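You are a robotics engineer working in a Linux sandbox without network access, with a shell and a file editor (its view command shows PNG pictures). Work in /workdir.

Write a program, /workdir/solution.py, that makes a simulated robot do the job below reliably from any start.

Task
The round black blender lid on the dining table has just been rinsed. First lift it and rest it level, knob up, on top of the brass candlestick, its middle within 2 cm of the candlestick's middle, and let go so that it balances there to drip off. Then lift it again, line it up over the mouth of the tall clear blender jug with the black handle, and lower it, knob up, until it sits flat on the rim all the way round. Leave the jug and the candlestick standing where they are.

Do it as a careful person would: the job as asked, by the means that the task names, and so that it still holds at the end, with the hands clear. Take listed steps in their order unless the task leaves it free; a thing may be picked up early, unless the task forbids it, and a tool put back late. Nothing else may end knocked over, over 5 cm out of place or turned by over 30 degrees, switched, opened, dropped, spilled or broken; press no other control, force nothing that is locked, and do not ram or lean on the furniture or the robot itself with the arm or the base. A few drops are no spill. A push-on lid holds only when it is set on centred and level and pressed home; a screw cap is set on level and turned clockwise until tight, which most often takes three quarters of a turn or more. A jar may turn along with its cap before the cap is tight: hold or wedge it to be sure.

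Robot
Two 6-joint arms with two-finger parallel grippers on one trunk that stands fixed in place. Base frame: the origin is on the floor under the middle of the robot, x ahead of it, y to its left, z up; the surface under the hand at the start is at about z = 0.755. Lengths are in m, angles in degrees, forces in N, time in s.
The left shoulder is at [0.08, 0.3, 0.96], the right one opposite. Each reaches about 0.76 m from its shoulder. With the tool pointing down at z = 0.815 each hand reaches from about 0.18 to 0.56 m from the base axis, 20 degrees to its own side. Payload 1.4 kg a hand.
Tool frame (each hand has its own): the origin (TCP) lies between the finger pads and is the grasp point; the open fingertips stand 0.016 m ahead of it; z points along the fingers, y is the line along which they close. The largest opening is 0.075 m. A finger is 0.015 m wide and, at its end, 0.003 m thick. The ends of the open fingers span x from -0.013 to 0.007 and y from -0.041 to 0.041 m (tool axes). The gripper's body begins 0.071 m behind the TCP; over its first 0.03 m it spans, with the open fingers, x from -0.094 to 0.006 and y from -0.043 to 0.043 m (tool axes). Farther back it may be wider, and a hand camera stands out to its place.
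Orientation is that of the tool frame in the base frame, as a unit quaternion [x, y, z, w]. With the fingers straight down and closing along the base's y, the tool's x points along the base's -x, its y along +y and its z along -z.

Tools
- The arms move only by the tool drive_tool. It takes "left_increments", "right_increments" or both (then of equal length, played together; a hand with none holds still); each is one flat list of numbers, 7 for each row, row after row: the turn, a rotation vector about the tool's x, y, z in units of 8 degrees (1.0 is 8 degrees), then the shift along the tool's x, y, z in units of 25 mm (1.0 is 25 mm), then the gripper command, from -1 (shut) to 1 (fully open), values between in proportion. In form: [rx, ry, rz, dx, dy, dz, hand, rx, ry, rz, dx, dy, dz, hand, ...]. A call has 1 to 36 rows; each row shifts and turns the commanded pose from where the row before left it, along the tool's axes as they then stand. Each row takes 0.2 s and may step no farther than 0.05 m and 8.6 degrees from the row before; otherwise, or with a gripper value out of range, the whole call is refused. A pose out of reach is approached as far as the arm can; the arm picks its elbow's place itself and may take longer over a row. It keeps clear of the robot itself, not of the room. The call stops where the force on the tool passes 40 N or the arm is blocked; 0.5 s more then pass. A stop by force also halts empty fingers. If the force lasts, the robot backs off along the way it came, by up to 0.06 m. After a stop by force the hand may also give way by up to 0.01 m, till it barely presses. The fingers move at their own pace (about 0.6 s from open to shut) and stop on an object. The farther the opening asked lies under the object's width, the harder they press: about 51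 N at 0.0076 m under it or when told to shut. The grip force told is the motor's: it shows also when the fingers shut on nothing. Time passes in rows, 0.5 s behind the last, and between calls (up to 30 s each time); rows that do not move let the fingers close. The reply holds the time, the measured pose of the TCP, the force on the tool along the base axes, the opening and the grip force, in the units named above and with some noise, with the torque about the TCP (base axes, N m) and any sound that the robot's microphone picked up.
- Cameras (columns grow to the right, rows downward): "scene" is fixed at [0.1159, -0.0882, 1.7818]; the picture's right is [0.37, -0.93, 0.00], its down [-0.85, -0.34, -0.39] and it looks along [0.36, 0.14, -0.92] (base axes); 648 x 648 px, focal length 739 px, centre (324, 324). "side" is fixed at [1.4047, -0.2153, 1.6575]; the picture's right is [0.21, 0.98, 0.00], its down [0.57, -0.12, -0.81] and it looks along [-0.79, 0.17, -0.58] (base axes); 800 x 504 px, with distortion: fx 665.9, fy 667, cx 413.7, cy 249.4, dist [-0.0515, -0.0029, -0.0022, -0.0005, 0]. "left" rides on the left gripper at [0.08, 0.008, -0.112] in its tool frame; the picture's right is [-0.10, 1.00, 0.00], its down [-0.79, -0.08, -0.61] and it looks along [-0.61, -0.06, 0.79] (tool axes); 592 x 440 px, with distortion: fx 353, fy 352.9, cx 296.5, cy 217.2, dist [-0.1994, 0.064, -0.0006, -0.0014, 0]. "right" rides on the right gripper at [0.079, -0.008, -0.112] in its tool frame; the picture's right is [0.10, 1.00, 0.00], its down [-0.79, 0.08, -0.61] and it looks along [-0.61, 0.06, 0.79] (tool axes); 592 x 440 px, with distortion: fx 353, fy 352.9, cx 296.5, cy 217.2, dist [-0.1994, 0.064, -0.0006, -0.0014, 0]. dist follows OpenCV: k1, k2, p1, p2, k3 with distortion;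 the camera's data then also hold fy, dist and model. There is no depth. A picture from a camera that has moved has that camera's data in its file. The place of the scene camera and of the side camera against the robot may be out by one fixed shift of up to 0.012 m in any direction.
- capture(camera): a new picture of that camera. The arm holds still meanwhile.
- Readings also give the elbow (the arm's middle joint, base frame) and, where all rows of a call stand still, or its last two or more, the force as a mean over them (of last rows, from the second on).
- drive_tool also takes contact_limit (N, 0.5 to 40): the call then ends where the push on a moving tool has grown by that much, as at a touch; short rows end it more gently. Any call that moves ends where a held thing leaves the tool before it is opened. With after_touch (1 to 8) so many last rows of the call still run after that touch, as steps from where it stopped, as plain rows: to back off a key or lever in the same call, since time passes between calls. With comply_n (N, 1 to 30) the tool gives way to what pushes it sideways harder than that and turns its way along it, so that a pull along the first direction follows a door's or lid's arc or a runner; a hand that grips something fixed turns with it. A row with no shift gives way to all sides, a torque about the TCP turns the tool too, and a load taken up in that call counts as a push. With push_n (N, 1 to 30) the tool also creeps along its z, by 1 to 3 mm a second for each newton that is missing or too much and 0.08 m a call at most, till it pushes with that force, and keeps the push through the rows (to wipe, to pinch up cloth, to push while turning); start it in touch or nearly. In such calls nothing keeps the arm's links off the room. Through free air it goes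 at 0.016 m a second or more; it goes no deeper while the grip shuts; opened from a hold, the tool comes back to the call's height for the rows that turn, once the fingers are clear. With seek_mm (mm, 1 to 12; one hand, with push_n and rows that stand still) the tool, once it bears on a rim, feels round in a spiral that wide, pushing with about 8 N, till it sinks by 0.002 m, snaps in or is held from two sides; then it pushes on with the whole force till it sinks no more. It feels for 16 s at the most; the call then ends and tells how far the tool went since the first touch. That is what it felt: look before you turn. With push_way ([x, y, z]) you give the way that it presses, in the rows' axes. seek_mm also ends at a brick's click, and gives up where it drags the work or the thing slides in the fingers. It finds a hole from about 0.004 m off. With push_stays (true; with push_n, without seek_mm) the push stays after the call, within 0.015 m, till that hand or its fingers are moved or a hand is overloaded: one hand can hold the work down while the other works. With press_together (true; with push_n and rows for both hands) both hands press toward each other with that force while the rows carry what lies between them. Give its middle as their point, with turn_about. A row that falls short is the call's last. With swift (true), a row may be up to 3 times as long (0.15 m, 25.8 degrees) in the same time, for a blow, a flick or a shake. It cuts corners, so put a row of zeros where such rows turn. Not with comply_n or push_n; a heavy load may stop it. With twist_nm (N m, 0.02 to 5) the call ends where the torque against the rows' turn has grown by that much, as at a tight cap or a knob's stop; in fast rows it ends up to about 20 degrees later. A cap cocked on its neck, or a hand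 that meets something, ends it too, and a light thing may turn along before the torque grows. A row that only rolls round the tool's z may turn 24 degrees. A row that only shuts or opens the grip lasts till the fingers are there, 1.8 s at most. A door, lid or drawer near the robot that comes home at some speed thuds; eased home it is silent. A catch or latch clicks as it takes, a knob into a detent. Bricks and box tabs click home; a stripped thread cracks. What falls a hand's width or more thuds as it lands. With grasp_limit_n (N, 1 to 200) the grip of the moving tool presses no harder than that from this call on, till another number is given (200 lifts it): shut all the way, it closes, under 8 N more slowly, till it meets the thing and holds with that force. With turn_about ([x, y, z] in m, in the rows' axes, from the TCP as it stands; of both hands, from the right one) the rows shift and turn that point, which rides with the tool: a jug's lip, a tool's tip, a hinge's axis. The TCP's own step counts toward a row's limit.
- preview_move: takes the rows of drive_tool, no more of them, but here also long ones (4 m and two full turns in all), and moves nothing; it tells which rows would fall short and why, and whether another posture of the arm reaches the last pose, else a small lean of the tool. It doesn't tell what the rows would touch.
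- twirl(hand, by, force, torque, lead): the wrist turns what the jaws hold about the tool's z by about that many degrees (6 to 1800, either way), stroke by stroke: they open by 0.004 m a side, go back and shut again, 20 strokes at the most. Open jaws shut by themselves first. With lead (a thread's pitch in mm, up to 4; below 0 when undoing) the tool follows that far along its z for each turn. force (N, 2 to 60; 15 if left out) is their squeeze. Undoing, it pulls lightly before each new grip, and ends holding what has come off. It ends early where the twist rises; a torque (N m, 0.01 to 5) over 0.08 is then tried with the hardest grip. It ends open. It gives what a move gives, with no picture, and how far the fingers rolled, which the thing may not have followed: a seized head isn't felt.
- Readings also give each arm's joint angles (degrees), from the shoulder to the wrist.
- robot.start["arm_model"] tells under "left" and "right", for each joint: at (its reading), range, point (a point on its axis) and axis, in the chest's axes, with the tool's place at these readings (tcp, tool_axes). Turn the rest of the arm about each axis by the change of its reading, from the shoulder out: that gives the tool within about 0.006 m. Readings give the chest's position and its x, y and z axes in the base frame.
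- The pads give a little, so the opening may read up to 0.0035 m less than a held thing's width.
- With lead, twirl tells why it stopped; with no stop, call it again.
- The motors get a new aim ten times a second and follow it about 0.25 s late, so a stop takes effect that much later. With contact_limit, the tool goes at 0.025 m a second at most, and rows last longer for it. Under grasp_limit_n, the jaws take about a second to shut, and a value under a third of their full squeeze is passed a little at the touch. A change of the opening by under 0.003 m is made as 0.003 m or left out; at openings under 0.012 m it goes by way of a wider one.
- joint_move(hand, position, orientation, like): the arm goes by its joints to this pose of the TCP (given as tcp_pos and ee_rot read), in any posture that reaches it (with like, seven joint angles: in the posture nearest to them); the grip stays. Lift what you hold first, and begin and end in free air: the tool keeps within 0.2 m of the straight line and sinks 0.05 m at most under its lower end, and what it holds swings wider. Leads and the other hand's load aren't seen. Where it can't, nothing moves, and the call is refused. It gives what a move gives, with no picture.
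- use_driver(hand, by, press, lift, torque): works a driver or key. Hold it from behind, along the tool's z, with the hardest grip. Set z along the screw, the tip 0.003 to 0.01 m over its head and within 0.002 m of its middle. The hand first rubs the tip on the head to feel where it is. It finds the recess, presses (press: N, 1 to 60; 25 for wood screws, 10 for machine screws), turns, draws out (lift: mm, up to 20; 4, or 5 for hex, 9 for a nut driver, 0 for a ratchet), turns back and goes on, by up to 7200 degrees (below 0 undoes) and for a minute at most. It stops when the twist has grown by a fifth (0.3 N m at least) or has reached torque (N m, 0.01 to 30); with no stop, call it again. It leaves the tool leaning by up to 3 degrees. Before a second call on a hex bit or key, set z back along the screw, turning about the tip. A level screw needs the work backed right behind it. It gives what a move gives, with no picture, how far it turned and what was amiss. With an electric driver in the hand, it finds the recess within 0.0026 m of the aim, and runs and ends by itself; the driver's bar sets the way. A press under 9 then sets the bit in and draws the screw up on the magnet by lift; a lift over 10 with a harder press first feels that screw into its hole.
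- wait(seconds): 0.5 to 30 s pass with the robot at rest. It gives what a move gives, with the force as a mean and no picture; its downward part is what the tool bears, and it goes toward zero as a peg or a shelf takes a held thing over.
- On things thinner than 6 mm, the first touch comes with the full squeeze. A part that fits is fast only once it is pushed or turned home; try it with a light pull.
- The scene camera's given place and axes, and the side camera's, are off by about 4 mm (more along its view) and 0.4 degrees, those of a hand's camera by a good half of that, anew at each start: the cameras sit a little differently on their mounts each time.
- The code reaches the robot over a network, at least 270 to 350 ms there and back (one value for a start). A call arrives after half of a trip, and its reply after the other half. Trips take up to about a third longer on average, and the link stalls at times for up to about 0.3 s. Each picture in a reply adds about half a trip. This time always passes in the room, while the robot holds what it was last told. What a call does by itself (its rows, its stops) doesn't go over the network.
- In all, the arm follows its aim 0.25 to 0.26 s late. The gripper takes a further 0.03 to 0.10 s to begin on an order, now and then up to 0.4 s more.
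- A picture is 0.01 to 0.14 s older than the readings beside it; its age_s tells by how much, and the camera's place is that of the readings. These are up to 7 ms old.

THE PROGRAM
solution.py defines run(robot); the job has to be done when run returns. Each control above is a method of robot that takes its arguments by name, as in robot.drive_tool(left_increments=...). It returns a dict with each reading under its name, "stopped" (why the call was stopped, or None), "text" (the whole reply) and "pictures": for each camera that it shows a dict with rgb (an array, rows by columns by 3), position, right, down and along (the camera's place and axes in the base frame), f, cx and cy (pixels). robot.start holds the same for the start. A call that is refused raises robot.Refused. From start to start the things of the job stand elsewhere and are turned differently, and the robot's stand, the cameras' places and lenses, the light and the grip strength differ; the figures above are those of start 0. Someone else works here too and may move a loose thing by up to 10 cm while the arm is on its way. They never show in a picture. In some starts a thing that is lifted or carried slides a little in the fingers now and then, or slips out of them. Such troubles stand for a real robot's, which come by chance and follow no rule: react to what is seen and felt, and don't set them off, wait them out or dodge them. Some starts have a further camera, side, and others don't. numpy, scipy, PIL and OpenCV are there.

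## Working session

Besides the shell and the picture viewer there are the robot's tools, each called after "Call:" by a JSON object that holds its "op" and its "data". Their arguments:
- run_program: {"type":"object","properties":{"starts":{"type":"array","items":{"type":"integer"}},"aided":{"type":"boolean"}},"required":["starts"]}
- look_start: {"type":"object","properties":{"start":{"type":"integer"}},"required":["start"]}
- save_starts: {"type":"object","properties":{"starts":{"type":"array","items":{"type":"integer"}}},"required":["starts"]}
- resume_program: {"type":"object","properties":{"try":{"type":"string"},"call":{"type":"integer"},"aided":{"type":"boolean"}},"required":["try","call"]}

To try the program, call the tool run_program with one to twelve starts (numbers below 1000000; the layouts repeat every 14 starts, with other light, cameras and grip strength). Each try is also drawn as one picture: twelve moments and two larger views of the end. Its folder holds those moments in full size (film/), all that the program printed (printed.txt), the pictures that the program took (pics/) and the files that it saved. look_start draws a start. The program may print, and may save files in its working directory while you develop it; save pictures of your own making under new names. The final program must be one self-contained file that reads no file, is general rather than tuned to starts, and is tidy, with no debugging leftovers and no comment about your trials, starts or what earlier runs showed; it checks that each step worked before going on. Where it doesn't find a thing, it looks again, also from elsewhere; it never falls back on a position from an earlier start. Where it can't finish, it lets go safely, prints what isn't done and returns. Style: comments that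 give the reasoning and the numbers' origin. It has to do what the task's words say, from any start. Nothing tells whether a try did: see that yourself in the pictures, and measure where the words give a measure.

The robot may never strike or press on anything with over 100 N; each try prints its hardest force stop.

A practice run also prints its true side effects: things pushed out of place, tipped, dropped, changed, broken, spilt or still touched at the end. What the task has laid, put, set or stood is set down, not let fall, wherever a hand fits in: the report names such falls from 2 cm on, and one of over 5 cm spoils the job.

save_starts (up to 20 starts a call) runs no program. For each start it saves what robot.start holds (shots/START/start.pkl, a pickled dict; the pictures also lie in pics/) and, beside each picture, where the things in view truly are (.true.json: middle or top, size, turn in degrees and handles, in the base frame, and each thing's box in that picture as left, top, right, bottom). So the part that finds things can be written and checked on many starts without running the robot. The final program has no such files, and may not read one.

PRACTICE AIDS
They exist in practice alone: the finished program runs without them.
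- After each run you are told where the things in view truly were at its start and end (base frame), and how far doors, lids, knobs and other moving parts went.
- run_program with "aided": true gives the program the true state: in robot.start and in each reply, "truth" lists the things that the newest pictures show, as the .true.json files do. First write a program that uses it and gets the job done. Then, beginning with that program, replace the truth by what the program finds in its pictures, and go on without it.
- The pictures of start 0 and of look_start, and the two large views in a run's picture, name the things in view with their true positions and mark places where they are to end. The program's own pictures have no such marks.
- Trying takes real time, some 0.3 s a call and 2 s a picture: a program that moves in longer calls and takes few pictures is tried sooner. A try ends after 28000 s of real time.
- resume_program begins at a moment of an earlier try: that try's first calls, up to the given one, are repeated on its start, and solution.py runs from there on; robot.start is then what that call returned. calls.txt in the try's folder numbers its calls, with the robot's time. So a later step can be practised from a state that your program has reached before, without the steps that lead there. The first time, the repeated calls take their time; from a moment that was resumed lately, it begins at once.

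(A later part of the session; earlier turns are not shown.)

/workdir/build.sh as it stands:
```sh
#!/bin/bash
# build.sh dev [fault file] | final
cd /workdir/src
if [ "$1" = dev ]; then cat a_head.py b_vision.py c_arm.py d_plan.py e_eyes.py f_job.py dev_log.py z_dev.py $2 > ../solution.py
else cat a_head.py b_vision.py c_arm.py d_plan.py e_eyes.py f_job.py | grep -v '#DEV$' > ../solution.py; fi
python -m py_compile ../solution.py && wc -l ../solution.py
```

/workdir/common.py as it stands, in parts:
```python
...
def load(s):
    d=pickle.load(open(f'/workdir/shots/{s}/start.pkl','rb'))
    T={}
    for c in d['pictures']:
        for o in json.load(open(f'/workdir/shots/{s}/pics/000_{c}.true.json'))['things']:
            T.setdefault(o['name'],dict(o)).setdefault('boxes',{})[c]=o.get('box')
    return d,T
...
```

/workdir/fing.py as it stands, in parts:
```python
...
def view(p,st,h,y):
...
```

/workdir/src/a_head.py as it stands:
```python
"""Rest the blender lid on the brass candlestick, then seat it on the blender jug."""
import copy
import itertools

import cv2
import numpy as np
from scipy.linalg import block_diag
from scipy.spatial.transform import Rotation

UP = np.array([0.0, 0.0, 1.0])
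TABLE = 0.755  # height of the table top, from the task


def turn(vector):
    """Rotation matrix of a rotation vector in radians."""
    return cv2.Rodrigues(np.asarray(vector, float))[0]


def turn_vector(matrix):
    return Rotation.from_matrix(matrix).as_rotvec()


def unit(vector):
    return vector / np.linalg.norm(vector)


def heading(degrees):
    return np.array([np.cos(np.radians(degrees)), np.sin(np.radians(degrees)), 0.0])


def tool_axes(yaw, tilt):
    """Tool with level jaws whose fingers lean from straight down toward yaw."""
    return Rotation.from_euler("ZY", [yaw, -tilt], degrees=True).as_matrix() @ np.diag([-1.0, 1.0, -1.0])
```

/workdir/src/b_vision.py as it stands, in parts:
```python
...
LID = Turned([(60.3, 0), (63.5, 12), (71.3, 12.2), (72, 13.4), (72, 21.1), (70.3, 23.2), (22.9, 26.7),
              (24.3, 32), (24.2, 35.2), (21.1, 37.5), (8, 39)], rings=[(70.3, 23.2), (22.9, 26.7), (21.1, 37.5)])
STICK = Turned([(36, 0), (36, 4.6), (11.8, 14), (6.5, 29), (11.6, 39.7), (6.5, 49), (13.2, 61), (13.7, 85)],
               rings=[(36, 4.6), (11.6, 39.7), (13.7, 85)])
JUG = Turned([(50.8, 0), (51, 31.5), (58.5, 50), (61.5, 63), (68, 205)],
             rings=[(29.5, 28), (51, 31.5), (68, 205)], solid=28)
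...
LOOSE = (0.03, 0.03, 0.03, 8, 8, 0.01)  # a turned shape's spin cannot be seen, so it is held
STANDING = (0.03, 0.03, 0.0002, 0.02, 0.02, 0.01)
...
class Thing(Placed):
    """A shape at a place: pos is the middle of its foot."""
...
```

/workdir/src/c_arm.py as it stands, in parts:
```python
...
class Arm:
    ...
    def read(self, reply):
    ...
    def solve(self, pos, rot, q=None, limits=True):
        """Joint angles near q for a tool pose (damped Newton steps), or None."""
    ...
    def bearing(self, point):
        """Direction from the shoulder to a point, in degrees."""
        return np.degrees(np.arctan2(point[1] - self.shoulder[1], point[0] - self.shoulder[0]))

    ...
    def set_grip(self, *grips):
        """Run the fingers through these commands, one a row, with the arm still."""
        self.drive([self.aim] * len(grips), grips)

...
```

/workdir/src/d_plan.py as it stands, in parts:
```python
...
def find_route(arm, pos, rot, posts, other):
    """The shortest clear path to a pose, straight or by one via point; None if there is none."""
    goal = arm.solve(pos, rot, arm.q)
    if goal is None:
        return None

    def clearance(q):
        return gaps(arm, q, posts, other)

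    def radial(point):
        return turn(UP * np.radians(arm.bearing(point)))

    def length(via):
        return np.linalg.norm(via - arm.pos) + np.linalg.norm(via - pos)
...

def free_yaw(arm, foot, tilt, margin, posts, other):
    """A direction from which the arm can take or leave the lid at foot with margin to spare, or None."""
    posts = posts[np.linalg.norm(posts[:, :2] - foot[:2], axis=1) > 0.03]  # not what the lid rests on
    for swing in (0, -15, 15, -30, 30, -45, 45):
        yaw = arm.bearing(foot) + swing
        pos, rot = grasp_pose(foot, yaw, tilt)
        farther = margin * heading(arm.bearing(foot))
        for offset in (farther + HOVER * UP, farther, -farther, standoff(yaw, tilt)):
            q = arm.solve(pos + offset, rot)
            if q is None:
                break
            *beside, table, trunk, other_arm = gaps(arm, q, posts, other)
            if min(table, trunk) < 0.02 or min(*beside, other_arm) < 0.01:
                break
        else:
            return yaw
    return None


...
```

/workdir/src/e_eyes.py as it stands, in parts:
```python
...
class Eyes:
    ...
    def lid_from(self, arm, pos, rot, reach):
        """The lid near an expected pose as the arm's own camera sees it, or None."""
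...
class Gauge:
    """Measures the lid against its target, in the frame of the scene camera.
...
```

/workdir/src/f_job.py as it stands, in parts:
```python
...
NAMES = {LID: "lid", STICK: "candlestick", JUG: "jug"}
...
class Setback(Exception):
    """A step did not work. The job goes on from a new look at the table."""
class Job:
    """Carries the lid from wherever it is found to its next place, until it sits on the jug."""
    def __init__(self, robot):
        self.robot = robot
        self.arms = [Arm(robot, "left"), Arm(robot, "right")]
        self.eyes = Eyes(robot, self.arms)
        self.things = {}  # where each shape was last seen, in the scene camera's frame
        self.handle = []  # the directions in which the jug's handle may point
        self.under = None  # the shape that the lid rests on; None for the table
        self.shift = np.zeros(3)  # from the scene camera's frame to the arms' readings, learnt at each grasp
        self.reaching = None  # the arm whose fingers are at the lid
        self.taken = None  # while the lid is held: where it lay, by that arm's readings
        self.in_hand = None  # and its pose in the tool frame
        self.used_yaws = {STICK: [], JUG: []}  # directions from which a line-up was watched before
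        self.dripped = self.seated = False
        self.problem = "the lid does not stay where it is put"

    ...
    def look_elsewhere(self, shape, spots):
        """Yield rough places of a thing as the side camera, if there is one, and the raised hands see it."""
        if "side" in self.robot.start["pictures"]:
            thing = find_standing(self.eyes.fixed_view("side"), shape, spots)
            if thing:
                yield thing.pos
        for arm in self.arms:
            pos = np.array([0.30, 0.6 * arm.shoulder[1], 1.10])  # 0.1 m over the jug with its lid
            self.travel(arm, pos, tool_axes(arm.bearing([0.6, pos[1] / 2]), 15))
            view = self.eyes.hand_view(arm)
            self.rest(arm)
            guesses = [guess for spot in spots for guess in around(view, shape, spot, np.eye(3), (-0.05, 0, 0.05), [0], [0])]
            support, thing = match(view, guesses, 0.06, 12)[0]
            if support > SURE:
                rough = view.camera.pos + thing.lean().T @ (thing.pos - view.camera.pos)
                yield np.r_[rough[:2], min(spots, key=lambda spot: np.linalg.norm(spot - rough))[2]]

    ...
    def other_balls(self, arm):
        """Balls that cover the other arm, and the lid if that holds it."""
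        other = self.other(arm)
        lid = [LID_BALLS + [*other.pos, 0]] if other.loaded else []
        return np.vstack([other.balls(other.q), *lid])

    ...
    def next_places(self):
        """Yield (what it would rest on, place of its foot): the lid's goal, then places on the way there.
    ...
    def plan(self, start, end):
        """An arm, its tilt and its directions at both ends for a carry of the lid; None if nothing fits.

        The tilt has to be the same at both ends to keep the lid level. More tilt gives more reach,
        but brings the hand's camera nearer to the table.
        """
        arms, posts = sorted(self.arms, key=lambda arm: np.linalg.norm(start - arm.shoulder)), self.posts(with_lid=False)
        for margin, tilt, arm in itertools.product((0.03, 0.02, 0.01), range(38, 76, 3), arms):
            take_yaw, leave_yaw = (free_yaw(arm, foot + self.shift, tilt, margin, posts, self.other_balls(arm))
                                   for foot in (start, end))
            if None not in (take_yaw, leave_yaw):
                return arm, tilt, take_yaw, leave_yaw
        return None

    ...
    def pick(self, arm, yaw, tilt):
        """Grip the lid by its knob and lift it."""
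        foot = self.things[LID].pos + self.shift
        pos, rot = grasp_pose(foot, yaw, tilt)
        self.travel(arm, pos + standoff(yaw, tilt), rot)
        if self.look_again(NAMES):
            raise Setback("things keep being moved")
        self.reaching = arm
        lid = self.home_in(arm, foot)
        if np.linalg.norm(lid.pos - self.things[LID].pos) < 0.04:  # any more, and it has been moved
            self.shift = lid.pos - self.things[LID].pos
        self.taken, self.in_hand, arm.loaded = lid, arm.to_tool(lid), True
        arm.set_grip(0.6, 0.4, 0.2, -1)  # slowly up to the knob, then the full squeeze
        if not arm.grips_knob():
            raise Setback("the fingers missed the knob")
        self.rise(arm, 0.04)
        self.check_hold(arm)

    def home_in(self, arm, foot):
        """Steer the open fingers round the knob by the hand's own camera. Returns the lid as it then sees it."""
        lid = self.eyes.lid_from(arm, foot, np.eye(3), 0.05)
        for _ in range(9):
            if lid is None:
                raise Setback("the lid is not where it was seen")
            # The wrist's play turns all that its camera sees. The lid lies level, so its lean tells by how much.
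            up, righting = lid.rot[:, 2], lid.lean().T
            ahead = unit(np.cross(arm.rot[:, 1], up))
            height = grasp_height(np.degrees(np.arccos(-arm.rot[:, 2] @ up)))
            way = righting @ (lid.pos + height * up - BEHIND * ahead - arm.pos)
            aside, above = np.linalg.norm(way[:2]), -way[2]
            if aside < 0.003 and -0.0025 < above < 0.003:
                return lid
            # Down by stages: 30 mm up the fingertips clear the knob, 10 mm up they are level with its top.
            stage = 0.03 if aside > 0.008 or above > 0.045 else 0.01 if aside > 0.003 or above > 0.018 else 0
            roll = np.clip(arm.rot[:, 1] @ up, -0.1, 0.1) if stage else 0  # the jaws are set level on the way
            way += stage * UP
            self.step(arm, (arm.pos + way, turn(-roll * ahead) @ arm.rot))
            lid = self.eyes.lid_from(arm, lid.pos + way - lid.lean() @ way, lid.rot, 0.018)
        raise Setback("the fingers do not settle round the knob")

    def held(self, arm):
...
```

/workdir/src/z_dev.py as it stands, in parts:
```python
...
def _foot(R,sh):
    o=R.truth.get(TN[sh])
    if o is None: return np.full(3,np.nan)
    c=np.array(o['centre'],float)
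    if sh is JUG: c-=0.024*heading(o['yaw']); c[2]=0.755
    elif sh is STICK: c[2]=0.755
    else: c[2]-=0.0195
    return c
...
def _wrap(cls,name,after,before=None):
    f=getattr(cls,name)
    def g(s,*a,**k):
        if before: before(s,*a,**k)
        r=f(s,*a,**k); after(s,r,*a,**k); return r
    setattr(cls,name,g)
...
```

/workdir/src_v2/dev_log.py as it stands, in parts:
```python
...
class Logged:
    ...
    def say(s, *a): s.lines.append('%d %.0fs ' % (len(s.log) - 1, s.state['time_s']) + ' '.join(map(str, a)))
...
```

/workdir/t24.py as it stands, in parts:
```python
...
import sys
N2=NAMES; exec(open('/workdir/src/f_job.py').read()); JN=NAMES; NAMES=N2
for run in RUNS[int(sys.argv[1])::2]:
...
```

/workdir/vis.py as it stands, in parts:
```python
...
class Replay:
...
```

```bash
cd /workdir && python - <<'EOF'
p='src/d_plan.py'; s=open(p).read()
s=s.replace('''def free_yaw(arm, foot, tilt, margin, posts, other):
    """A direction from which the arm can take or leave the lid at foot with margin to spare, or None."""
    posts = posts[np.linalg.norm(posts[:, :2] - foot[:2], axis=1) > 0.03]  # not what the lid rests on
    for swing in (0, -15, 15, -30, 30, -45, 45):
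''','''def free_yaw(arm, foot, tilt, margin, posts, other, liked):
    """A direction from which the arm can take or leave the lid at foot with margin to spare, or None.

    It is as near as can be to liked, which counts in degrees from the arm's own direction.
    """
    posts = posts[np.linalg.norm(posts[:, :2] - foot[:2], axis=1) > 0.03]  # not what the lid rests on
    for swing in sorted(range(-45, 46, 15), key=lambda swing: abs(swing - liked)):
''')
open(p,'w').write(s)
p='src/f_job.py'; s=open(p).read()
s=s.replace('''            take_yaw, leave_yaw = (free_yaw(arm, foot + self.shift, tilt, margin, posts, self.other_balls(arm))
                                   for foot in (start, end))
''','''            take_yaw, leave_yaw = (free_yaw(arm, foot + self.shift, tilt, margin, posts, self.other_balls(arm), liked)
                                   for foot, liked in ((start, (0, 15, -15)[self.misses % 3]), (end, 0)))
''')
s=s.replace('''        self.dripped = self.seated = False
''','''        self.misses = 0  # reaches that did not end at the knob; after each, the lid is viewed from another side
        self.dripped = self.seated = False
''')
s=s.replace('''        lid = self.home_in(arm, foot)
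''','''        lid = self.home_in(arm, foot)
        if lid is None:
            self.misses += 1
            raise Setback("the hand does not find its way round the knob")
''')
s=s.replace('''        """Steer the open fingers round the knob by the hand's own camera. Returns the lid as it then sees it."""
        lid = self.eyes.lid_from(arm, foot, np.eye(3), 0.05)
        for _ in range(9):
            if lid is None:
                raise Setback("the lid is not where it was seen")
''','''        """Steer the open fingers round the knob by the hand's camera. Returns the lid as it then sees it, or None."""
        lid = self.eyes.lid_from(arm, foot, np.eye(3), 0.05)
        for _ in range(9):
            if lid is None:
                break
''')
s=s.replace('''        raise Setback("the fingers do not settle round the knob")
''','''        return None
''')
open(p,'w').write(s)
EOF
cat > src/fault1.py <<'EOF'
import os
def faults(R):
    k=int(os.getcwd().split('start')[-1]) if 'start' in os.getcwd() else None
    R.say('cwd',os.getcwd(),'side' in R.start['pictures']); print('cwd',os.getcwd(),'side' in R.start['pictures'])
EOF
cat runs/012_start11/printed.txt; ls runs/012_start11; python - <<'EOF'
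import pickle,glob
for k in range(20):
    s=pickle.load(open(f'/workdir/shots/{k}/start.pkl','rb')); print(k,list(s['pictures']),s['left_tcp_pos'],s['left_joint angles'])
EOF
```

```text
setback 6 13s the lid is not where it was seen
on candlestick [5.0, 1.0, 84.5] 0
on jug [0.8, -0.9, 192.5] 0
calls.txt
film
film.png
lines.txt
log.pkl
pics
printed.txt
solution.py
0 ['scene', 'right', 'left', 'side'] [0.3996, 0.3029, 0.8849] [-0.3, 26.7, 0.0, 93.2, 59.5, 90.4, -0.2]
1 ['scene', 'right', 'left', 'side'] [0.3946, 0.2999, 0.889] [0.3, 26.5, 0.0, 92.8, 61.3, 90.4, -0.2]
2 ['scene', 'right', 'left', 'side'] [0.3974, 0.2994, 0.8858] [0.3, 26.7, 0.0, 93.2, 60.1, 90.4, -0.3]
3 ['scene', 'right', 'left', 'side'] [0.3976, 0.3018, 0.8853] [-0.3, 26.8, 0.0, 93.1, 60.0, 90.0, -0.3]
4 ['scene', 'right', 'left', 'side'] [0.3944, 0.3008, 0.8896] [0.1, 26.5, 0.0, 92.6, 61.5, 90.5, -0.2]
5 ['scene', 'right', 'left', 'side'] [0.3969, 0.302, 0.8849] [-0.1, 26.7, 0.0, 93.3, 60.0, 90.4, -0.3]
6 ['scene', 'right', 'left', 'side'] [0.3991, 0.3033, 0.8852] [-0.4, 26.7, 0.0, 93.1, 59.6, 90.3, -0.3]
7 ['scene', 'right', 'left', 'side'] [0.3969, 0.3002, 0.8863] [-0.2, 26.6, 0.0, 93.1, 60.2, 89.6, -0.3]
8 ['scene', 'right', 'left', 'side'] [0.3984, 0.3022, 0.885] [-0.3, 26.7, 0.0, 93.2, 59.7, 90.1, -0.4]
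9 ['scene', 'right', 'left', 'side'] [0.3967, 0.3024, 0.8845] [-0.2, 26.7, 0.0, 93.4, 59.9, 90.4, -0.2]
10 ['scene', 'right', 'left', 'side'] [0.3943, 0.2991, 0.8878] [0.0, 26.7, 0.0, 92.8, 61.3, 89.6, -0.3]
11 ['scene', 'right', 'left', 'side'] [0.3029, 0.298, 0.8887] [0.3, 7.7, 0.0, 117.8, 55.2, 89.6, -0.2]
12 ['scene', 'right', 'left', 'side'] [0.3981, 0.3005, 0.8862] [-0.2, 26.6, 0.0, 93.1, 59.9, 89.7, -0.3]
13 ['scene', 'right', 'left', 'side'] [0.3984, 0.2996, 0.8853] [0.3, 26.6, 0.0, 93.3, 59.6, 90.4, -0.4]
14 ['scene', 'right', 'left', 'side'] [0.3994, 0.3008, 0.8847] [-0.3, 26.7, 0.0, 93.2, 59.5, 89.7, -0.2]
15 ['scene', 'right', 'left', 'side'] [0.3942, 0.3003, 0.8887] [0.1, 26.5, 0.0, 92.8, 61.3, 90.4, -0.2]
16 ['scene', 'right', 'left', 'side'] [0.3977, 0.3012, 0.8859] [-0.3, 26.7, 0.0, 93.1, 60.0, 89.6, -0.3]
17 ['scene', 'right', 'left', 'side'] [0.3976, 0.2978, 0.8859] [0.3, 26.6, 0.0, 93.2, 59.9, 89.6, -0.3]
18 ['scene', 'right', 'left', 'side'] [0.394, 0.3006, 0.8897] [0.2, 26.5, 0.0, 92.7, 61.5, 90.5, -0.2]
19 ['scene', 'right', 'left', 'side'] [0.397, 0.3029, 0.885] [-0.3, 26.7, 0.0, 93.3, 60.0, 90.4, -0.3]
```

```bash
cd /workdir && cat > src/fault1.py <<'EOF'
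def _which(R):
    P={0:[0.3996,0.3029,0.8849],1:[0.3946,0.2999,0.889],2:[0.3974,0.2994,0.8858],3:[0.3976,0.3018,0.8853],4:[0.3944,0.3008,0.8896],5:[0.3969,0.302,0.8849],6:[0.3991,0.3033,0.8852],7:[0.3969,0.3002,0.8863],8:[0.3984,0.3022,0.885],9:[0.3967,0.3024,0.8845],10:[0.3943,0.2991,0.8878],11:[0.3029,0.298,0.8887],12:[0.3981,0.3005,0.8862],13:[0.3984,0.2996,0.8853],14:[0.3994,0.3008,0.8847]}
    return min(P,key=lambda k:np.linalg.norm(np.array(P[k])-R.start['left_tcp_pos']))
def f_blind(R):
    """first scene searches fail; the side camera only helps with the lid"""
    global find_standing
    real=find_standing; seen=set()
    def fs(view,shape,spots,*a):
        scene=view.rgb.shape[0]==view.rgb.shape[1]
        if scene and shape not in seen: seen.add(shape); R.say('FAULT blind',NAMES[shape]); return None
        r=real(view,shape,spots,*a); R.say('find',NAMES[shape],'scene' if scene else 'side',r and r.pos.round(3).tolist(),np.round(spots[0],3).tolist() if len(spots)==1 else '','true',_foot(R,shape).round(3).tolist())
        return None if not scene and shape is not LID else r
    find_standing=fs
def f_bias(R,b,release=False):
    """the gauge is off by b on the jug"""
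    m=Gauge.measure; st={'on':True}
    def measure(s,ex,reach,shift):
        if s.target.shape is not JUG or not st['on']: return m(s,ex,reach,shift)
        l=m(s,Thing(LID,ex.pos+b,LOOSE,ex.rot),reach,shift-b)
        if l: l.pos=l.pos-b
        return l
    Gauge.measure=measure
    if release:
        h=Gauge.is_home; lo=Job.lower
        def lower(s,arm,gauge,lid,aim):
            r=lo(s,arm,gauge,lid,aim)
            if gauge.target.shape is JUG and st['on'] and r: st['on']=False; st['lie']=True; R.say('FAULT release cocked')
            return r
        Job.lower=lower; Gauge.is_home=lambda s,l:st.pop('lie',False) or h(s,l)
def f_relay(R):
    p=Job.plan; st={'n':0}
    def plan(s,a,b):
        if b[2]>.8 and np.allclose(a,s.things[LID].pos) and not st['n']: R.say('FAULT no direct plan'); return None
        return p(s,a,b)
    Job.plan=plan; _wrap(Job,'lay',lambda *a:st.update(n=1))
def f_giveup(R):
    w=Job.watch; done=set()
    def watch(s,h,t):
        g=w(s,h,t)
        if t.shape not in done: done.add(t.shape); raise Setback('FAULT give up over '+NAMES[t.shape])
        return g
    Job.watch=watch
def faults(R):
    k=_which(R); print('start',k)
    if k==1: f_blind(R)
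    if k==3: f_bias(R,np.array([.0045,.0045,0]))
    if k==4: f_bias(R,np.array([0,-.008,0]),True)
    if k==2: f_relay(R)
    if k==6: f_giveup(R)
EOF
./build.sh dev fault1.py
```

```text
1326 ../solution.py
```

Call:
{"op": "run_program", "data": {"starts": [1,3,4,2,6,10], "aided": true}}

```text
start 1: the program ran to its end; ended at 164 s after 88 calls; force stops 0; side effects: none; picture: runs/013_start1/film.png
truly, at the start (base frame, m): blender lid middle [0.459, -0.171, 0.774], turned 3.0 degrees; brass candlestick middle [0.379, 0.234, 0.797], turned -87.0 degrees; blender jug middle [0.514, 0.156, 0.858], turned 86.0 degrees; juice jug middle [0.797, 0.16, 0.82], turned 30.0 degrees
truly, at the end (base frame, m): blender lid middle [0.513, 0.131, 0.967], turned 12.0 degrees; brass candlestick middle [0.379, 0.234, 0.797], turned -87.0 degrees; blender jug middle [0.514, 0.156, 0.858], turned 86.0 degrees
start 1
setback 6 7s the left arm has no clear way
setback 8 7s the left arm has no clear way
on candlestick [5.0, 0.0, 84.5] 0
on jug [0.7, -1.1, 192.5] 0

start 3: the program ran to its end; ended at 164 s after 89 calls; force stops 0; side effects: none; picture: runs/013_start3/film.png
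truly, at the start (base frame, m): blender lid middle [0.467, -0.222, 0.774], turned -90.0 degrees; brass candlestick middle [0.433, 0.054, 0.797], turned 163.0 degrees; blender jug middle [0.685, 0.022, 0.858], turned 93.0 degrees
truly, at the end (base frame, m): blender lid middle [0.686, -0.004, 0.967], turned -71.0 degrees; brass candlestick middle [0.433, 0.054, 0.797], turned 163.0 degrees; blender jug middle [0.685, 0.022, 0.858], turned 94.0 degrees
start 3
on candlestick [3.0, 0.0, 84.5] 0
on jug [-0.7, -2.1, 192.5] 0

start 4: the program ran to its end; ended at 232 s after 127 calls; force stops 0; side effects: none; picture: runs/013_start4/film.png
truly, at the start (base frame, m): blender lid middle [0.442, -0.171, 0.774], turned -95.0 degrees; brass candlestick middle [0.443, 0.198, 0.797], turned 118.0 degrees; blender jug middle [0.652, 0.066, 0.858], turned 88.0 degrees
truly, at the end (base frame, m): blender lid middle [0.651, 0.041, 0.967], turned -57.0 degrees; brass candlestick middle [0.443, 0.198, 0.797], turned 118.0 degrees; blender jug middle [0.652, 0.066, 0.858], turned 88.0 degrees
start 4
on candlestick [3.0, 0.0, 84.5] 0
on jug [0.8, -9.0, 200.5] 7
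on jug [-0.2, -1.0, 192.5] 0

start 2: the program ran to its end; ended at 224 s after 121 calls; force stops 0; side effects: none; picture: runs/013_start2/film.png
truly, at the start (base frame, m): blender lid middle [0.592, -0.093, 0.774], turned 82.0 degrees; brass candlestick middle [0.419, 0.141, 0.797], turned 63.0 degrees; blender jug middle [0.608, 0.132, 0.858], turned 132.0 degrees
truly, at the end (base frame, m): blender lid middle [0.626, 0.114, 0.967], turned 90.0 degrees; brass candlestick middle [0.419, 0.141, 0.797], turned 63.0 degrees; blender jug middle [0.608, 0.132, 0.858], turned 132.0 degrees
start 2
setback 5 13s things keep being moved
on candlestick [4.0, 1.0, 84.5] 0
on jug [1.9, -0.2, 192.5] 0

start 6: the program ran to its end; ended at 301 s after 146 calls; force stops 0; side effects: none; picture: runs/013_start6/film.png
truly, at the start (base frame, m): blender lid middle [0.553, -0.204, 0.774], turned 74.0 degrees; brass candlestick middle [0.432, 0.133, 0.797], turned -113.0 degrees; blender jug middle [0.606, -0.002, 0.858], turned -8.0 degrees
truly, at the end (base frame, m): blender lid middle [0.581, 0.004, 0.967], turned 108.0 degrees; brass candlestick middle [0.432, 0.133, 0.797], turned -113.0 degrees; blender jug middle [0.606, -0.002, 0.858], turned -8.0 degrees
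start 6
setback 23 48s FAULT give up over candlestick
on candlestick [2.0, 1.0, 84.5] 0
setback 88 188s FAULT give up over jug
on candlestick [3.0, 3.0, 84.5] 0
on jug [-1.2, 2.7, 192.5] 0

start 10: the program ran to its end; ended at 169 s after 89 calls; force stops 0; side effects: none; picture: runs/013_start10/film.png
truly, at the start (base frame, m): blender lid middle [0.583, -0.1, 0.774], turned -1.0 degrees; brass candlestick middle [0.485, 0.213, 0.797], turned 96.0 degrees; blender jug middle [0.667, 0.153, 0.858], turned 98.0 degrees
truly, at the end (base frame, m): blender lid middle [0.671, 0.128, 0.967], turned -10.0 degrees; brass candlestick middle [0.485, 0.213, 0.797], turned 96.0 degrees; blender jug middle [0.667, 0.153, 0.858], turned 98.0 degrees
start 10
setback 6 14s the hand does not find its way round the knob
on candlestick [4.0, 2.0, 84.5] 0
on jug [0.7, -1.2, 192.5] 0
```

```bash
cd /workdir && head -40 runs/013_start1/lines.txt | cut -c1-200; echo ......; grep -n "gauge\|SETB\|LET\|WATCH\|PLAN\|SURVEY\|step" runs/013_start3/lines.txt | tail -32 | cut -c1-200
```

```text
1 4s   travel right err [-1.0, -0.2, -0.4] [-0.2, 0.1, 0.3] F [2.5, -1.8, 2.8]
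2 7s   travel left err [0.0, -0.7, -0.5] [0.2, 0.0, 0.1] F [3.1, -0.3, 1.6]
3 7s FAULT blind lid
4 7s find lid side [0.455, -0.172, 0.755]  true [0.459, -0.171, 0.755]
5 7s find lid scene [0.466, -0.174, 0.755] [0.455, -0.172, 0.755] true [0.459, -0.171, 0.755]
5 7s note lid 0.53 [0.466, -0.174, 0.755] err [6.8, -3.2, 0.5] 
5 7s FAULT blind candlestick
6 7s find candlestick side [0.377, 0.24, 0.755]  true [0.379, 0.234, 0.755]
6 7s SETBACK the left arm has no clear way
7 7s find lid scene [0.466, -0.174, 0.755]  true [0.459, -0.171, 0.755]
7 7s note lid 0.52 [0.466, -0.174, 0.755] err [7.0, -3.2, 0.5] 
7 7s find candlestick scene [0.386, 0.238, 0.755]  true [0.379, 0.234, 0.755]
7 7s note candlestick 0.69 [0.386, 0.238, 0.755] err [7.0, 4.5, 0.0] 
7 7s FAULT blind jug
8 7s find jug side [0.512, 0.135, 0.755]  true [0.512, 0.132, 0.755]
8 7s SETBACK the left arm has no clear way
9 7s find lid scene [0.466, -0.174, 0.755]  true [0.459, -0.171, 0.755]
9 7s note lid 0.53 [0.466, -0.174, 0.755] err [6.9, -3.2, 0.5] 
9 7s find candlestick scene [0.386, 0.238, 0.755]  true [0.379, 0.234, 0.755]
9 7s note candlestick 0.69 [0.386, 0.238, 0.755] err [7.0, 4.5, 0.0] 
9 7s find jug scene [0.519, 0.134, 0.755]  true [0.512, 0.132, 0.755]
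9 7s note jug 0.52 [0.519, 0.134, 0.755] err [7.1, 1.6, 0.0] [84]
9 7s SURVEY under None
9 7s PLAN [0.47, -0.17, 0.76] [0.39, 0.24, 0.84] ('left', 41, -49, -41, 0, -30)
10 19s   travel left err [-0.3, 2.5, -3.4] [0.1, 0.5, 0.2] F [-3.7, 5.8, -0.1]
11 19s find lid scene None  true [0.407, -0.169, 0.755]
11 19s find candlestick scene [0.386, 0.238, 0.755]  true [0.379, 0.234, 0.755]
11 19s find jug scene [0.52, 0.134, 0.755]  true [0.512, 0.132, 0.755]
12 19s own left 0.57 tcp [-49.6, 38.4, 97.2] th 43.5 roll 1.4 dev [-64.8, 14.6, -5.1] w 0.075 true [0.407, -0.169, 0.755] 0
13 24s   step left err [2.0, -1.0, 2.0] [0.4, -0.4, -0.4] F [-4.6, 6.6, 0.8]
14 24s own left 0.55 tcp [-6.3, -0.9, 75.0] th 43.6 roll 0.1 dev [3.0, -0.0, 0.9] w 0.075 true [0.407, -0.169, 0.755] 0
15 27s   step left err [0.2, 0.0, -0.0] [-0.4, 0.1, 0.0] F [2.9, -5.3, 0.9]
16 27s own left 0.57 tcp [-6.1, -2.3, 54.4] th 43.5 roll -0.2 dev [2.1, 1.0, -0.5] w 0.075 true [0.407, -0.169, 0.755] 0
17 30s   step left err [-1.2, -0.5, 0.5] [0.1, 0.1, 0.0] F [-0.9, 1.8, 2.2]
18 30s own left 0.54 tcp [-6.8, -1.5, 45.3] th 43.4 roll -0.0 dev [0.2, -0.1, -0.9] w 0.075 true [0.407, -0.169, 0.755] 0
22 37s own left 0.58 tcp [-6.8, -0.0, 43.7] th 43.1 roll -0.3 dev [-0.7, -1.1, 1.7] w 0.05 true [0.406, -0.169, 0.791] 0
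22 37s PICKED shift [0.0, 0.0, 0.0]
23 37s find candlestick scene [0.386, 0.238, 0.755]  true [0.379, 0.234, 0.755]
23 37s find jug scene [0.52, 0.134, 0.755]  true [0.512, 0.132, 0.755]
24 45s   travel left err [-1.8, -1.1, 0.5] [0.4, -0.3, 0.3] F [-3.6, -0.6, -2.2]
......
22:23 48s   step right err [-1.2, 1.8, 1.8] [0.4, -0.4, 0.2] F [0.0, -0.4, 1.0]
23:25 48s gauge 0.42 0.65 [0.58]  est [-2.1, 3.4, 26.9] t0.7 [-0.2, 0.6] dev [-1.3, 1.3, -0.4] | err [-0.1, 1.4, 2.4] t 1
24:26 51s   step right err [-0.3, -0.4, -1.2] [0.0, 0.1, -0.2] F [-0.2, 0.3, 1.1]
25:28 51s gauge 0.47 0.64 []  est [-1.1, -0.3, 6.9] t0.6 [-0.0, 0.6] dev [-0.7, 0.1, 0.1] | err [-1.1, 1.7, 2.4] t 0
26:29 54s   step right err [1.6, 1.9, 3.9] [0.4, -0.5, -0.1] F [1.0, 1.7, 2.0]
27:31 54s gauge 0.41 0.65 []  est [1.9, 2.4, 2.7] t0.9 [-0.9, 0.3] dev [-0.1, 0.2, 0.7] | err [-1.1, 2.4, 2.2] t 1
28:34 62s LET GO
33:37 73s SURVEY under candlestick
34:37 73s PLAN [0.42, 0.06, 0.84] [0.67, -0.0, 0.96] ('right', 74, 43, 25, -2, -1)
37:41 87s   step right err [-0.4, 0.9, 0.2] [-0.3, -0.3, 0.2] F [-4.2, -1.9, 0.7]
39:43 89s   step right err [0.1, -0.6, -1.5] [-0.1, 0.1, -0.1] F [-0.1, 0.6, 2.3]
41:45 92s   step right err [-1.6, 0.4, 0.6] [0.3, 0.1, -0.0] F [1.0, 0.2, 3.7]
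46:53 110s WATCH left [0.57, 0.167, 1.015] [-56.0]
48:56 110s gauge 0.51 0.69 [0.69] new 0.49 est [-5.4, 1.2, 41.3] t0.9 [-0.8, 0.5] dev [-9.9, -3.3, -3.7] | err [-1.1, 1.2, 1.8] t 1
49:57 116s   step right err [-0.2, -1.1, 6.6] [0.3, -0.4, -0.2] F [3.6, 2.6, 0.3]
50:59 116s gauge 0.52 0.70 [0.82]  est [3.9, 4.0, 27.4] t1.1 [-1.0, 0.4] dev [-0.8, 0.4, -0.6] | err [-0.9, 1.0, 1.9] t 0
51:60 120s   step right err [1.0, 0.5, -4.5] [0.1, 0.2, 0.0] F [0.1, -0.2, 1.3]
52:62 120s gauge 0.50 0.70 [0.99]  est [5.2, 4.9, 3.9] t0.2 [0.2, -0.2] dev [-0.2, -0.1, 0.4] | err [-1.5, 2.0, 2.4] t 1
53:63 123s   step right err [3.4, 1.7, 11.9] [0.9, -2.0, 0.1] F [3.4, 1.0, 2.9]
54:65 123s gauge 0.51 0.70 [1.01]  est [9.5, 7.0, 1.3] t2.5 [-2.2, -1.3] dev [0.2, 0.2, 0.3] | err [0.7, 2.1, 1.8] t 2
56:69 127s gauge 0.48 0.70 [0.95]  est [10.4, 8.2, 40.6] t2.2 [-1.8, -1.2] dev [8.4, 5.2, -4.4] | err [1.0, 2.2, 2.1] t 2
57:70 132s   step right err [0.1, -1.1, 3.9] [-0.0, -0.3, -0.3] F [7.0, 3.6, -0.1]
58:72 132s gauge 0.51 0.70 [0.77]  est [1.4, 2.0, 23.2] t0.2 [0.1, 0.1] dev [-0.8, 0.2, -1.3] | err [-0.9, 1.0, 1.7] t 1
59:73 136s   step right err [-0.2, 0.7, 0.2] [-0.1, -0.0, 0.1] F [-0.6, 0.3, 1.4]
60:75 136s gauge 0.50 0.70 [0.97]  est [2.2, 2.2, 9.5] t0.2 [-0.0, 0.2] dev [0.4, -1.4, 1.3] | err [-1.2, 1.3, 2.0] t 1
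61:76 139s   step right err [-1.2, 0.5, -0.8] [-0.1, 0.1, 0.1] F [-5.5, -2.8, 1.2]
62:78 139s gauge 0.48 0.69 []  est [1.4, 2.0, -6.4] t0.5 [-0.3, 0.4] dev [0.8, -1.4, -0.1] | err [-0.9, 2.1, 2.1] t 1
63:79 142s   step right err [-0.0, 0.0, 5.3] [0.4, -0.7, 0.1] F [6.2, 1.6, 1.7]
64:81 142s gauge 0.55 0.71 []  est [2.2, 2.7, -9.2] t0.8 [-0.7, -0.3] dev [-0.2, -0.6, -0.6] | err [-1.1, 1.7, 2.3] t 1
65:84 150s LET GO
66:86 150s gauge 0.56 0.70 []  est [-1.3, -0.4, -10.1] t1.4 [-1.4, 0.3] dev [-5.8, -4.9, 1.9] | err [-0.6, 1.7, 2.4] t 0
71:89 164s SURVEY under jug
```

```bash
cd /workdir && sed -n '/FAULT/,$p' runs/013_start4/lines.txt | cut -c1-190 | head -60; echo ....; grep "PLAN\|LAID\|SETB\|note lid\|SOUND" runs/013_start2/lines.txt | cut -c1-170; head -12 runs/013_start10/lines.txt | cut -c1-200
```

```text
68 129s FAULT release cocked
71 136s LET GO
73 136s gauge 0.60 0.65 [0.75]  est [1.4, -10.4, -4.5] t6.4 [0.5, 6.4] dev [1.4, -10.4, 7.5] | err [0.6, -1.3, -0.0] t 7
74 144s   travel right err [-1.9, 1.2, -0.9] [-0.0, -0.3, -0.3] F [0.7, 0.6, 1.1]
75 149s   travel left err [-0.8, -0.5, -0.2] [-0.3, 0.6, -0.1] F [-0.6, -0.7, -1.8]
76 149s note lid 0.55 [0.647, 0.043, 0.948] err [-4.7, 9.7, -7.5] 
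76 149s note candlestick 0.66 [0.436, 0.208, 0.755] err [-7.0, 9.6, -0.0] 
76 149s SURVEY under jug
76 149s PLAN [0.65, 0.04, 0.95] [0.64, 0.05, 0.96] ('left', 65, -25, -24, -1, -1)
77 157s   travel left err [0.3, 2.2, -0.1] [0.1, 0.2, 0.5] F [-5.7, 2.8, -0.6]
79 157s own left 0.62 tcp [-88.0, -8.7, 67.2] th 64.2 roll 6.5 dev [-5.4, 6.9, 3.8] w 0.0751 true [0.652, 0.033, 0.956] 7
80 162s   step left err [0.5, -0.3, -0.5] [0.2, -0.2, -0.4] F [-10.4, 3.1, -2.7]
81 162s own left 0.59 tcp [-6.8, -2.7, 65.0] th 64.6 roll 1.2 dev [2.0, 2.4, 4.8] w 0.0751 true [0.652, 0.033, 0.956] 7
82 164s   step left err [0.1, -0.6, -0.2] [-0.0, 0.1, 0.0] F [-4.5, 1.0, 0.9]
83 164s own left 0.62 tcp [-6.4, 0.9, 51.2] th 64.6 roll 0.1 dev [-0.1, -1.6, -0.7] w 0.0751 true [0.652, 0.033, 0.956] 7
84 167s   step left err [-0.7, -1.2, 1.8] [-0.1, -0.1, -0.0] F [0.3, -0.4, 1.5]
85 167s own left 0.71 tcp [-8.5, 2.4, 44.1] th 66.0 roll 0.0 dev [-0.4, -4.4, -1.5] w 0.0751 true [0.652, 0.033, 0.956] 7
86 169s   step left err [-0.6, 1.5, -1.9] [0.1, 0.2, -0.0] F [-7.4, 4.3, -0.6]
87 169s own left 0.64 tcp [-6.1, 1.6, 47.4] th 65.1 roll -0.0 dev [-0.4, 0.1, 1.4] w 0.0751 true [0.652, 0.033, 0.956] 7
88 172s   step left err [1.4, 0.1, 5.0] [-0.3, -0.5, 0.1] F [4.0, -0.4, 2.5]
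89 172s own left 0.70 tcp [-5.6, 1.1, 45.5] th 66.2 roll -0.1 dev [-0.1, -1.0, 0.2] w 0.0751 true [0.652, 0.033, 0.956] 7
90 174s   step left err [0.7, -1.1, -2.1] [-0.0, 0.2, -0.2] F [5.7, -2.6, 2.5]
91 174s own left 0.70 tcp [-5.1, 0.2, 38.4] th 65.6 roll -0.2 dev [0.2, -0.8, -0.1] w 0.0751 true [0.651, 0.033, 0.956] 7
95 181s own left 0.78 tcp [-4.2, 0.4, 38.1] th 66.0 roll -0.1 dev [-1.2, 0.2, 0.3] w 0.051 true [0.648, 0.034, 0.986] 7
95 181s PICKED shift [6.8, -12.1, -1.9]
97 184s   travel left err [-0.7, -0.9, 2.8] [0.0, -0.2, -0.1] F [-0.6, -0.8, -5.0]
98 189s WATCH right [0.492, -0.092, 1.011] [60.0, 40.0]
99 189s own left 0.77 tcp [-4.0, 0.2, 38.1] th 66.0 roll -0.0 dev [-0.1, 0.3, -0.1] w 0.051 true [0.645, 0.036, 1.014] 7
101 189s gauge 0.63 0.66 [1.15] new 0.51 est [-5.2, -6.3, 53.5] t6.7 [0.1, 6.7] dev [-5.2, -6.3, 8.5] | err [1.0, -0.2, -1.0] t 7
102 195s   step left err [-0.0, 1.3, 3.8] [-0.1, -0.2, -0.3] F [5.0, -1.1, 1.1]
104 195s gauge 0.44 0.63 [0.59]  est [-0.1, 4.6, 36.2] t1.1 [1.1, -0.2] dev [-0.2, 3.4, -1.1] | err [0.1, 2.6, -1.3] t 0
105 199s   step left err [-0.3, -1.6, -0.1] [-0.0, -0.1, -0.3] F [2.8, -1.0, -1.2]
107 199s gauge 0.49 0.72 [0.92]  est [0.9, -3.4, 16.7] t1.4 [-1.3, 0.6] dev [1.2, -1.7, 0.6] | err [2.1, 0.7, -0.8] t 1
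108 202s   step left err [0.5, 0.6, -0.1] [0.0, -0.1, 0.2] F [-0.2, 0.7, 0.7]
110 202s gauge 0.50 0.78 [1.12]  est [-0.3, -2.3, 8.5] t0.3 [-0.3, 0.1] dev [-0.9, -2.9, 0.7] | err [1.8, 0.7, -1.0] t 0
111 206s   step left err [0.1, 0.4, 0.3] [0.0, 0.0, -0.0] F [-4.7, 1.3, -2.4]
113 206s gauge 0.48 0.78 [1.0]  est [0.3, 0.4, 8.4] t0.3 [-0.3, 0.1] dev [0.2, -0.0, 0.1] | err [1.4, 0.4, -1.1] t 0
114 209s   step left err [0.3, -1.0, 0.4] [0.0, 0.2, 0.0] F [0.5, -0.1, 0.9]
116 209s gauge 0.49 0.77 []  est [0.6, 0.9, -6.0] t0.5 [-0.4, -0.3] dev [0.4, 1.9, 0.2] | err [1.8, 0.9, -0.5] t 0
117 212s   step left err [0.6, -1.3, 1.0] [-0.2, -0.3, -0.1] F [-5.5, 3.1, 0.2]
119 212s gauge 0.54 0.78 []  est [1.1, 0.0, -12.6] t0.3 [-0.3, 0.2] dev [0.3, 1.4, 0.4] | err [1.3, 1.0, -0.1] t 0
122 220s LET GO
124 220s gauge 0.62 0.66 []  est [1.0, 0.4, -13.1] t0.2 [0.1, -0.1] dev [1.0, 0.4, -1.1] | err [1.2, 1.4, -0.6] t 0
125 227s   travel right err [-1.4, 0.5, -0.4] [0.2, 0.4, -0.2] F [1.2, 1.5, 0.9]
126 232s   travel left err [-1.9, 0.0, -0.4] [-0.4, 0.5, -0.4] F [1.9, -1.7, 0.7]
127 232s note lid 0.49 [0.645, 0.052, 0.948] err [-5.9, 11.2, 0.5] 
127 232s note candlestick 0.65 [0.436, 0.208, 0.755] err [-7.0, 9.5, -0.0] 
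127 232s SURVEY under jug
....
3 7s note lid 0.53 [0.583, -0.092, 0.755] err [-8.7, 1.4, 0.5] 
3 7s PLAN [0.45, 0.0, 0.76] [0.41, 0.14, 0.84] ('left', 38, -38, -24, 0, 0)
3 7s PLAN [0.58, -0.09, 0.76] [0.45, 0.0, 0.76] ('right', 38, 22, 38, 0, 0)
5 13s note lid 0.57 [0.551, 0.002, 0.755] err [-11.7, 4.5, 0.5] 
5 13s SETBACK things keep being moved
7 18s note lid 0.62 [0.551, 0.001, 0.755] err [-12.0, 3.7, 0.5] 
7 18s PLAN [0.45, 0.0, 0.76] [0.41, 0.14, 0.84] ('left', 38, -38, -24, 0, 0)
7 18s PLAN [0.55, 0.0, 0.76] [0.45, 0.0, 0.76] ('right', 41, 61, 38, 30, 0)
26 53s LAID
31 63s note lid 0.62 [0.457, 0.004, 0.755] err [-11.2, 2.6, 0.5] 
31 63s PLAN [0.46, 0.0, 0.76] [0.41, 0.14, 0.84] ('left', 38, -36, -24, 0, 0)
79 146s note lid 0.55 [0.411, 0.144, 0.84] err [-12.0, 2.0, 0.5] 
79 146s PLAN [0.41, 0.14, 0.84] [0.61, 0.12, 0.96] ('left', 53, -38, -18, -14, 0)
121 224s note lid 0.58 [0.614, 0.117, 0.948] err [-11.5, 2.6, 0.5] 
1 3s   travel right err [0.0, -0.8, 0.1] [0.0, 0.2, 0.1] F [1.4, 2.0, -1.5]
2 7s   travel left err [0.1, -0.9, 0.1] [0.1, 0.1, -0.1] F [2.6, 0.6, 1.7]
3 7s note lid 0.66 [0.583, -0.099, 0.755] err [0.2, 1.0, 0.5] 
3 7s note candlestick 0.71 [0.488, 0.213, 0.755] err [2.8, 0.1, -0.0] 
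3 7s note jug 0.57 [0.67, 0.128, 0.755] err [-0.0, -1.4, -0.0] [96]
3 7s SURVEY under None
3 7s PLAN [0.58, -0.1, 0.76] [0.49, 0.21, 0.84] ('left', 50, -37, -11, 0, 0)
4 14s   travel left err [0.6, 3.0, -4.0] [0.3, 0.3, 0.4] F [-5.4, 3.7, 0.0]
6 14s own left 0.23 tcp [-83.2, -1.0, 80.0] th 62.5 roll 4.1 dev [-27.8, 19.4, -19.3] w 0.0749 true [0.543, -0.064, 0.755] 0
6 14s SETBACK the hand does not find its way round the knob
8 20s LET GO
9 25s   travel left err [-2.2, -1.9, -0.2] [-0.2, 0.4, -0.3] F [-0.7, -2.9, -2.8]
```

```bash
cd /workdir && cat > t33.py <<'EOF'
from vis import *
R=Replay('013_start1')
for h,a in R.arms.items():
    print(h,np.degrees(a.low),np.degrees(a.high))
a=R.arms['left']; o=R.arms['right']
for x,y,z in [(.30,.18,1.1),(.3,.18,1.05),(.3,.18,1.0),(.27,.2,1.0),(.27,.2,1.05),(.33,.18,1.05),(.33,.18,1.0),(.3,.25,1.02)]:
    row=[]
    for tilt in (0,5,10,15,20,25,30):
        pos=np.array([x,y,z]); rot=tool_axes(a.bearing([.6,y/2]),tilt); q=a.solve(pos,rot)
        row.append('%d:%s'%(tilt,None if q is None else np.degrees(q[3:5]).round().tolist()))
    print(x,y,z,row)
EOF
python t33.py
```

```text
left [-145.  -85.   24.  -85.    5. -115.] [170. 115. 172.  85. 175. 115.]
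right [-145.  -85.   24.  -85.    5. -115.] [170. 115. 172.  85. 175. 115.]
0.3 0.18 1.1 ['0:None', '5:None', '10:None', '15:None', '20:[84.0, 92.0]', '25:[79.0, 93.0]', '30:[73.0, 93.0]']
0.3 0.18 1.05 ['0:None', '5:None', '10:[83.0, 91.0]', '15:[77.0, 91.0]', '20:[72.0, 92.0]', '25:[67.0, 93.0]', '30:[62.0, 93.0]']
0.3 0.18 1.0 ['0:[81.0, 90.0]', '5:[76.0, 90.0]', '10:[71.0, 91.0]', '15:[66.0, 91.0]', '20:[61.0, 92.0]', '25:[56.0, 93.0]', '30:[51.0, 93.0]']
0.27 0.2 1.0 ['0:[80.0, 90.0]', '5:[76.0, 90.0]', '10:[71.0, 91.0]', '15:[67.0, 91.0]', '20:[63.0, 92.0]', '25:[59.0, 93.0]', '30:[54.0, 93.0]']
0.27 0.2 1.05 ['0:None', '5:None', '10:[83.0, 91.0]', '15:[78.0, 91.0]', '20:[74.0, 92.0]', '25:[69.0, 93.0]', '30:[65.0, 93.0]']
0.33 0.18 1.05 ['0:None', '5:None', '10:[83.0, 90.0]', '15:[77.0, 91.0]', '20:[72.0, 91.0]', '25:[66.0, 91.0]', '30:[60.0, 92.0]']
0.33 0.18 1.0 ['0:[82.0, 90.0]', '5:[77.0, 90.0]', '10:[71.0, 90.0]', '15:[66.0, 91.0]', '20:[60.0, 91.0]', '25:[55.0, 91.0]', '30:[49.0, 92.0]']
0.3 0.25 1.02 ['0:[85.0, 90.0]', '5:[80.0, 90.0]', '10:[76.0, 89.0]', '15:[71.0, 88.0]', '20:[67.0, 88.0]', '25:[62.0, 87.0]', '30:[57.0, 86.0]']
```

```bash
cd /workdir && python - <<'EOF'
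p='src/f_job.py'; s=open(p).read()
s=s.replace("pos = np.array([0.30, 0.6 * arm.shoulder[1], 1.10])  # 0.1 m over the jug with its lid","pos = np.array([0.30, 0.6 * arm.shoulder[1], 1.05])  # as high as the wrist can look down from")
open(p,'w').write(s)
EOF
ls shots/0 shots/0/pics; cat > t34.py <<'EOF'
# which displaced lids can be planned for
import os,sys,json,glob,pickle
src=''.join(open('/workdir/src/'+f).read() for f in ('a_head.py','b_vision.py','c_arm.py','d_plan.py','e_eyes.py','f_job.py'))
exec(compile(src,'j','exec'))
class Rb: pass
for k in range(int(sys.argv[1]),14,2):
    R=Rb(); R.start=pickle.load(open(f'shots/{k}/start.pkl','rb')); J=Job(R)
    T=json.load(open(glob.glob(f'shots/{k}/pics/*scene.true.json')[0])); T=T['things'] if isinstance(T,dict) else T; T={o['name']:o for o in T}
    for a in J.arms:
        pos=np.array([0.27,0.45*np.sign(a.shoulder[1]),0.98]); a.pos,a.rot=pos,tool_axes(a.bearing(pos),30); a.q=a.solve(a.pos,a.rot)
    c=lambda n:np.r_[T[n]['centre'][:2],TABLE]; yaw=T['blender jug']['yaw']
    J.things={STICK:Thing(STICK,c('brass candlestick'),STANDING),JUG:Thing(JUG,c('blender jug')-.024*heading(yaw),STANDING)}; J.handle=[yaw]
    out=[]
    for r in (.06,.1):
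        row=''
        for ang in range(0,360,30):
            p=c('blender lid')+r*heading(ang); P=J.posts(False)
            if (np.linalg.norm(P[:,:2]-p[:2],axis=1)-P[:,2]-.072).min()<0: row+='x'; continue
            J.things[LID]=Thing(LID,p,STANDING); res='-'
            for shape,foot in J.next_places():
                pl=J.plan(p,foot)
                if pl: res=pl[0].hand[0] if shape else 'M'; break
            row+=res
        out.append(row)
    print(k,c('blender lid')[:2],out,flush=True)
EOF
export OMP_NUM_THREADS=1; time (python t34.py 0 > o0.txt 2>&1 & python t34.py 1 > o1.txt 2>&1; wait); cat o0.txt o1.txt
```

```text
shots/0:
pics
start.pkl

shots/0/pics:
000_left.json
000_left.png
000_left.true.json
000_right.json
000_right.png
000_right.true.json
000_scene.json
000_scene.png
000_scene.true.json
000_side.json
000_side.png
000_side.true.json
0 [ 0.513 -0.194] ['MllllllllMMM', 'MMxxllllMMMM']
2 [ 0.592 -0.093] ['rrrrrrrrrrrr', 'rrxxrrrrrrrr']
4 [ 0.442 -0.171] ['rllllllllrrr', 'rlllllllrrrr']
6 [ 0.553 -0.204] ['rrrrrrrrrrrr', 'rrxxrrrrrrrr']
8 [ 0.526 -0.226] ['rrrrrrrrrrrr', 'rrrrrrrrrrrr']
10 [ 0.583 -0.1  ] ['rrlllllllrrr', 'rrlllllllrrr']
12 [ 0.617 -0.105] ['rrrrrrrrrrrr', 'rrrrrrrrrrrr']
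1 [ 0.459 -0.171] ['rlllllllrrrr', 'rrllllllrrrr']
3 [ 0.467 -0.222] ['rrrrrrrrrrrr', 'rrrrrrrrrrrr']
5 [ 0.481 -0.209] ['rrrrrrrrrrrr', 'rrrrrrrrrrrr']
7 [ 0.606 -0.109] ['rrrrrrrrrrrr', 'rrrrrrrrrrrr']
9 [ 0.497 -0.187] ['rrrllllrrrrr', 'rrrllllrrrrr']
11 [ 0.506 -0.148] ['rrrllllrrrrr', 'rrrllllrrrrr']
13 [ 0.573 -0.15 ] ['rrrrllrrrrrr', 'rrrllllrrrrr']
real	1m12.721s
user	1m31.265s
sys	0m0.316s
```

```bash
cd /workdir && cat >> src/fault1.py <<'EOF'
def f_drop(R,shape,when):
    """the fingers open for a moment"""
    st={'on':True}
    def drop(arm):
        st['on']=False; R.say('FAULT drop'); arm.set_grip(1,1,1,1); arm.set_grip(-1,-1)
    if when=='hover':
        w=Job.watch
        def watch(s,h,t):
            if t.shape is shape and st['on']: drop(h)
            return w(s,h,t)
        Job.watch=watch
    else:
        c=Job.check_hold
        def ch(s,arm):
            if st['on'] and (s.under is STICK)==(shape is JUG): drop(arm)
            return c(s,arm)
        Job.check_hold=ch
def f_blind2(R):
    """only the hands see, at first"""
    global find_standing
    real=find_standing; seen=set()
    def fs(view,shape,spots,*a):
        scene=view.rgb.shape[0]==view.rgb.shape[1]
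        if scene and shape not in seen: seen.add(shape); R.say('FAULT blind',NAMES[shape]); return None
        if not scene: return None
        r=real(view,shape,spots,*a); R.say('find',NAMES[shape],r and r.pos.round(3).tolist(),np.round(spots[0],3).tolist() if len(spots)==1 else '','true',_foot(R,shape).round(3).tolist())
        return r
    find_standing=fs
def faults(R):
    k=_which(R); print('start',k)
    if k in (1,12): f_blind2(R)
    if k==8: f_drop(R,STICK,'hover')
    if k==9: f_drop(R,JUG,'lift')
    if k==13: f_drop(R,JUG,'hover')
EOF
./build.sh dev fault1.py
```

```text
1360 ../solution.py
```

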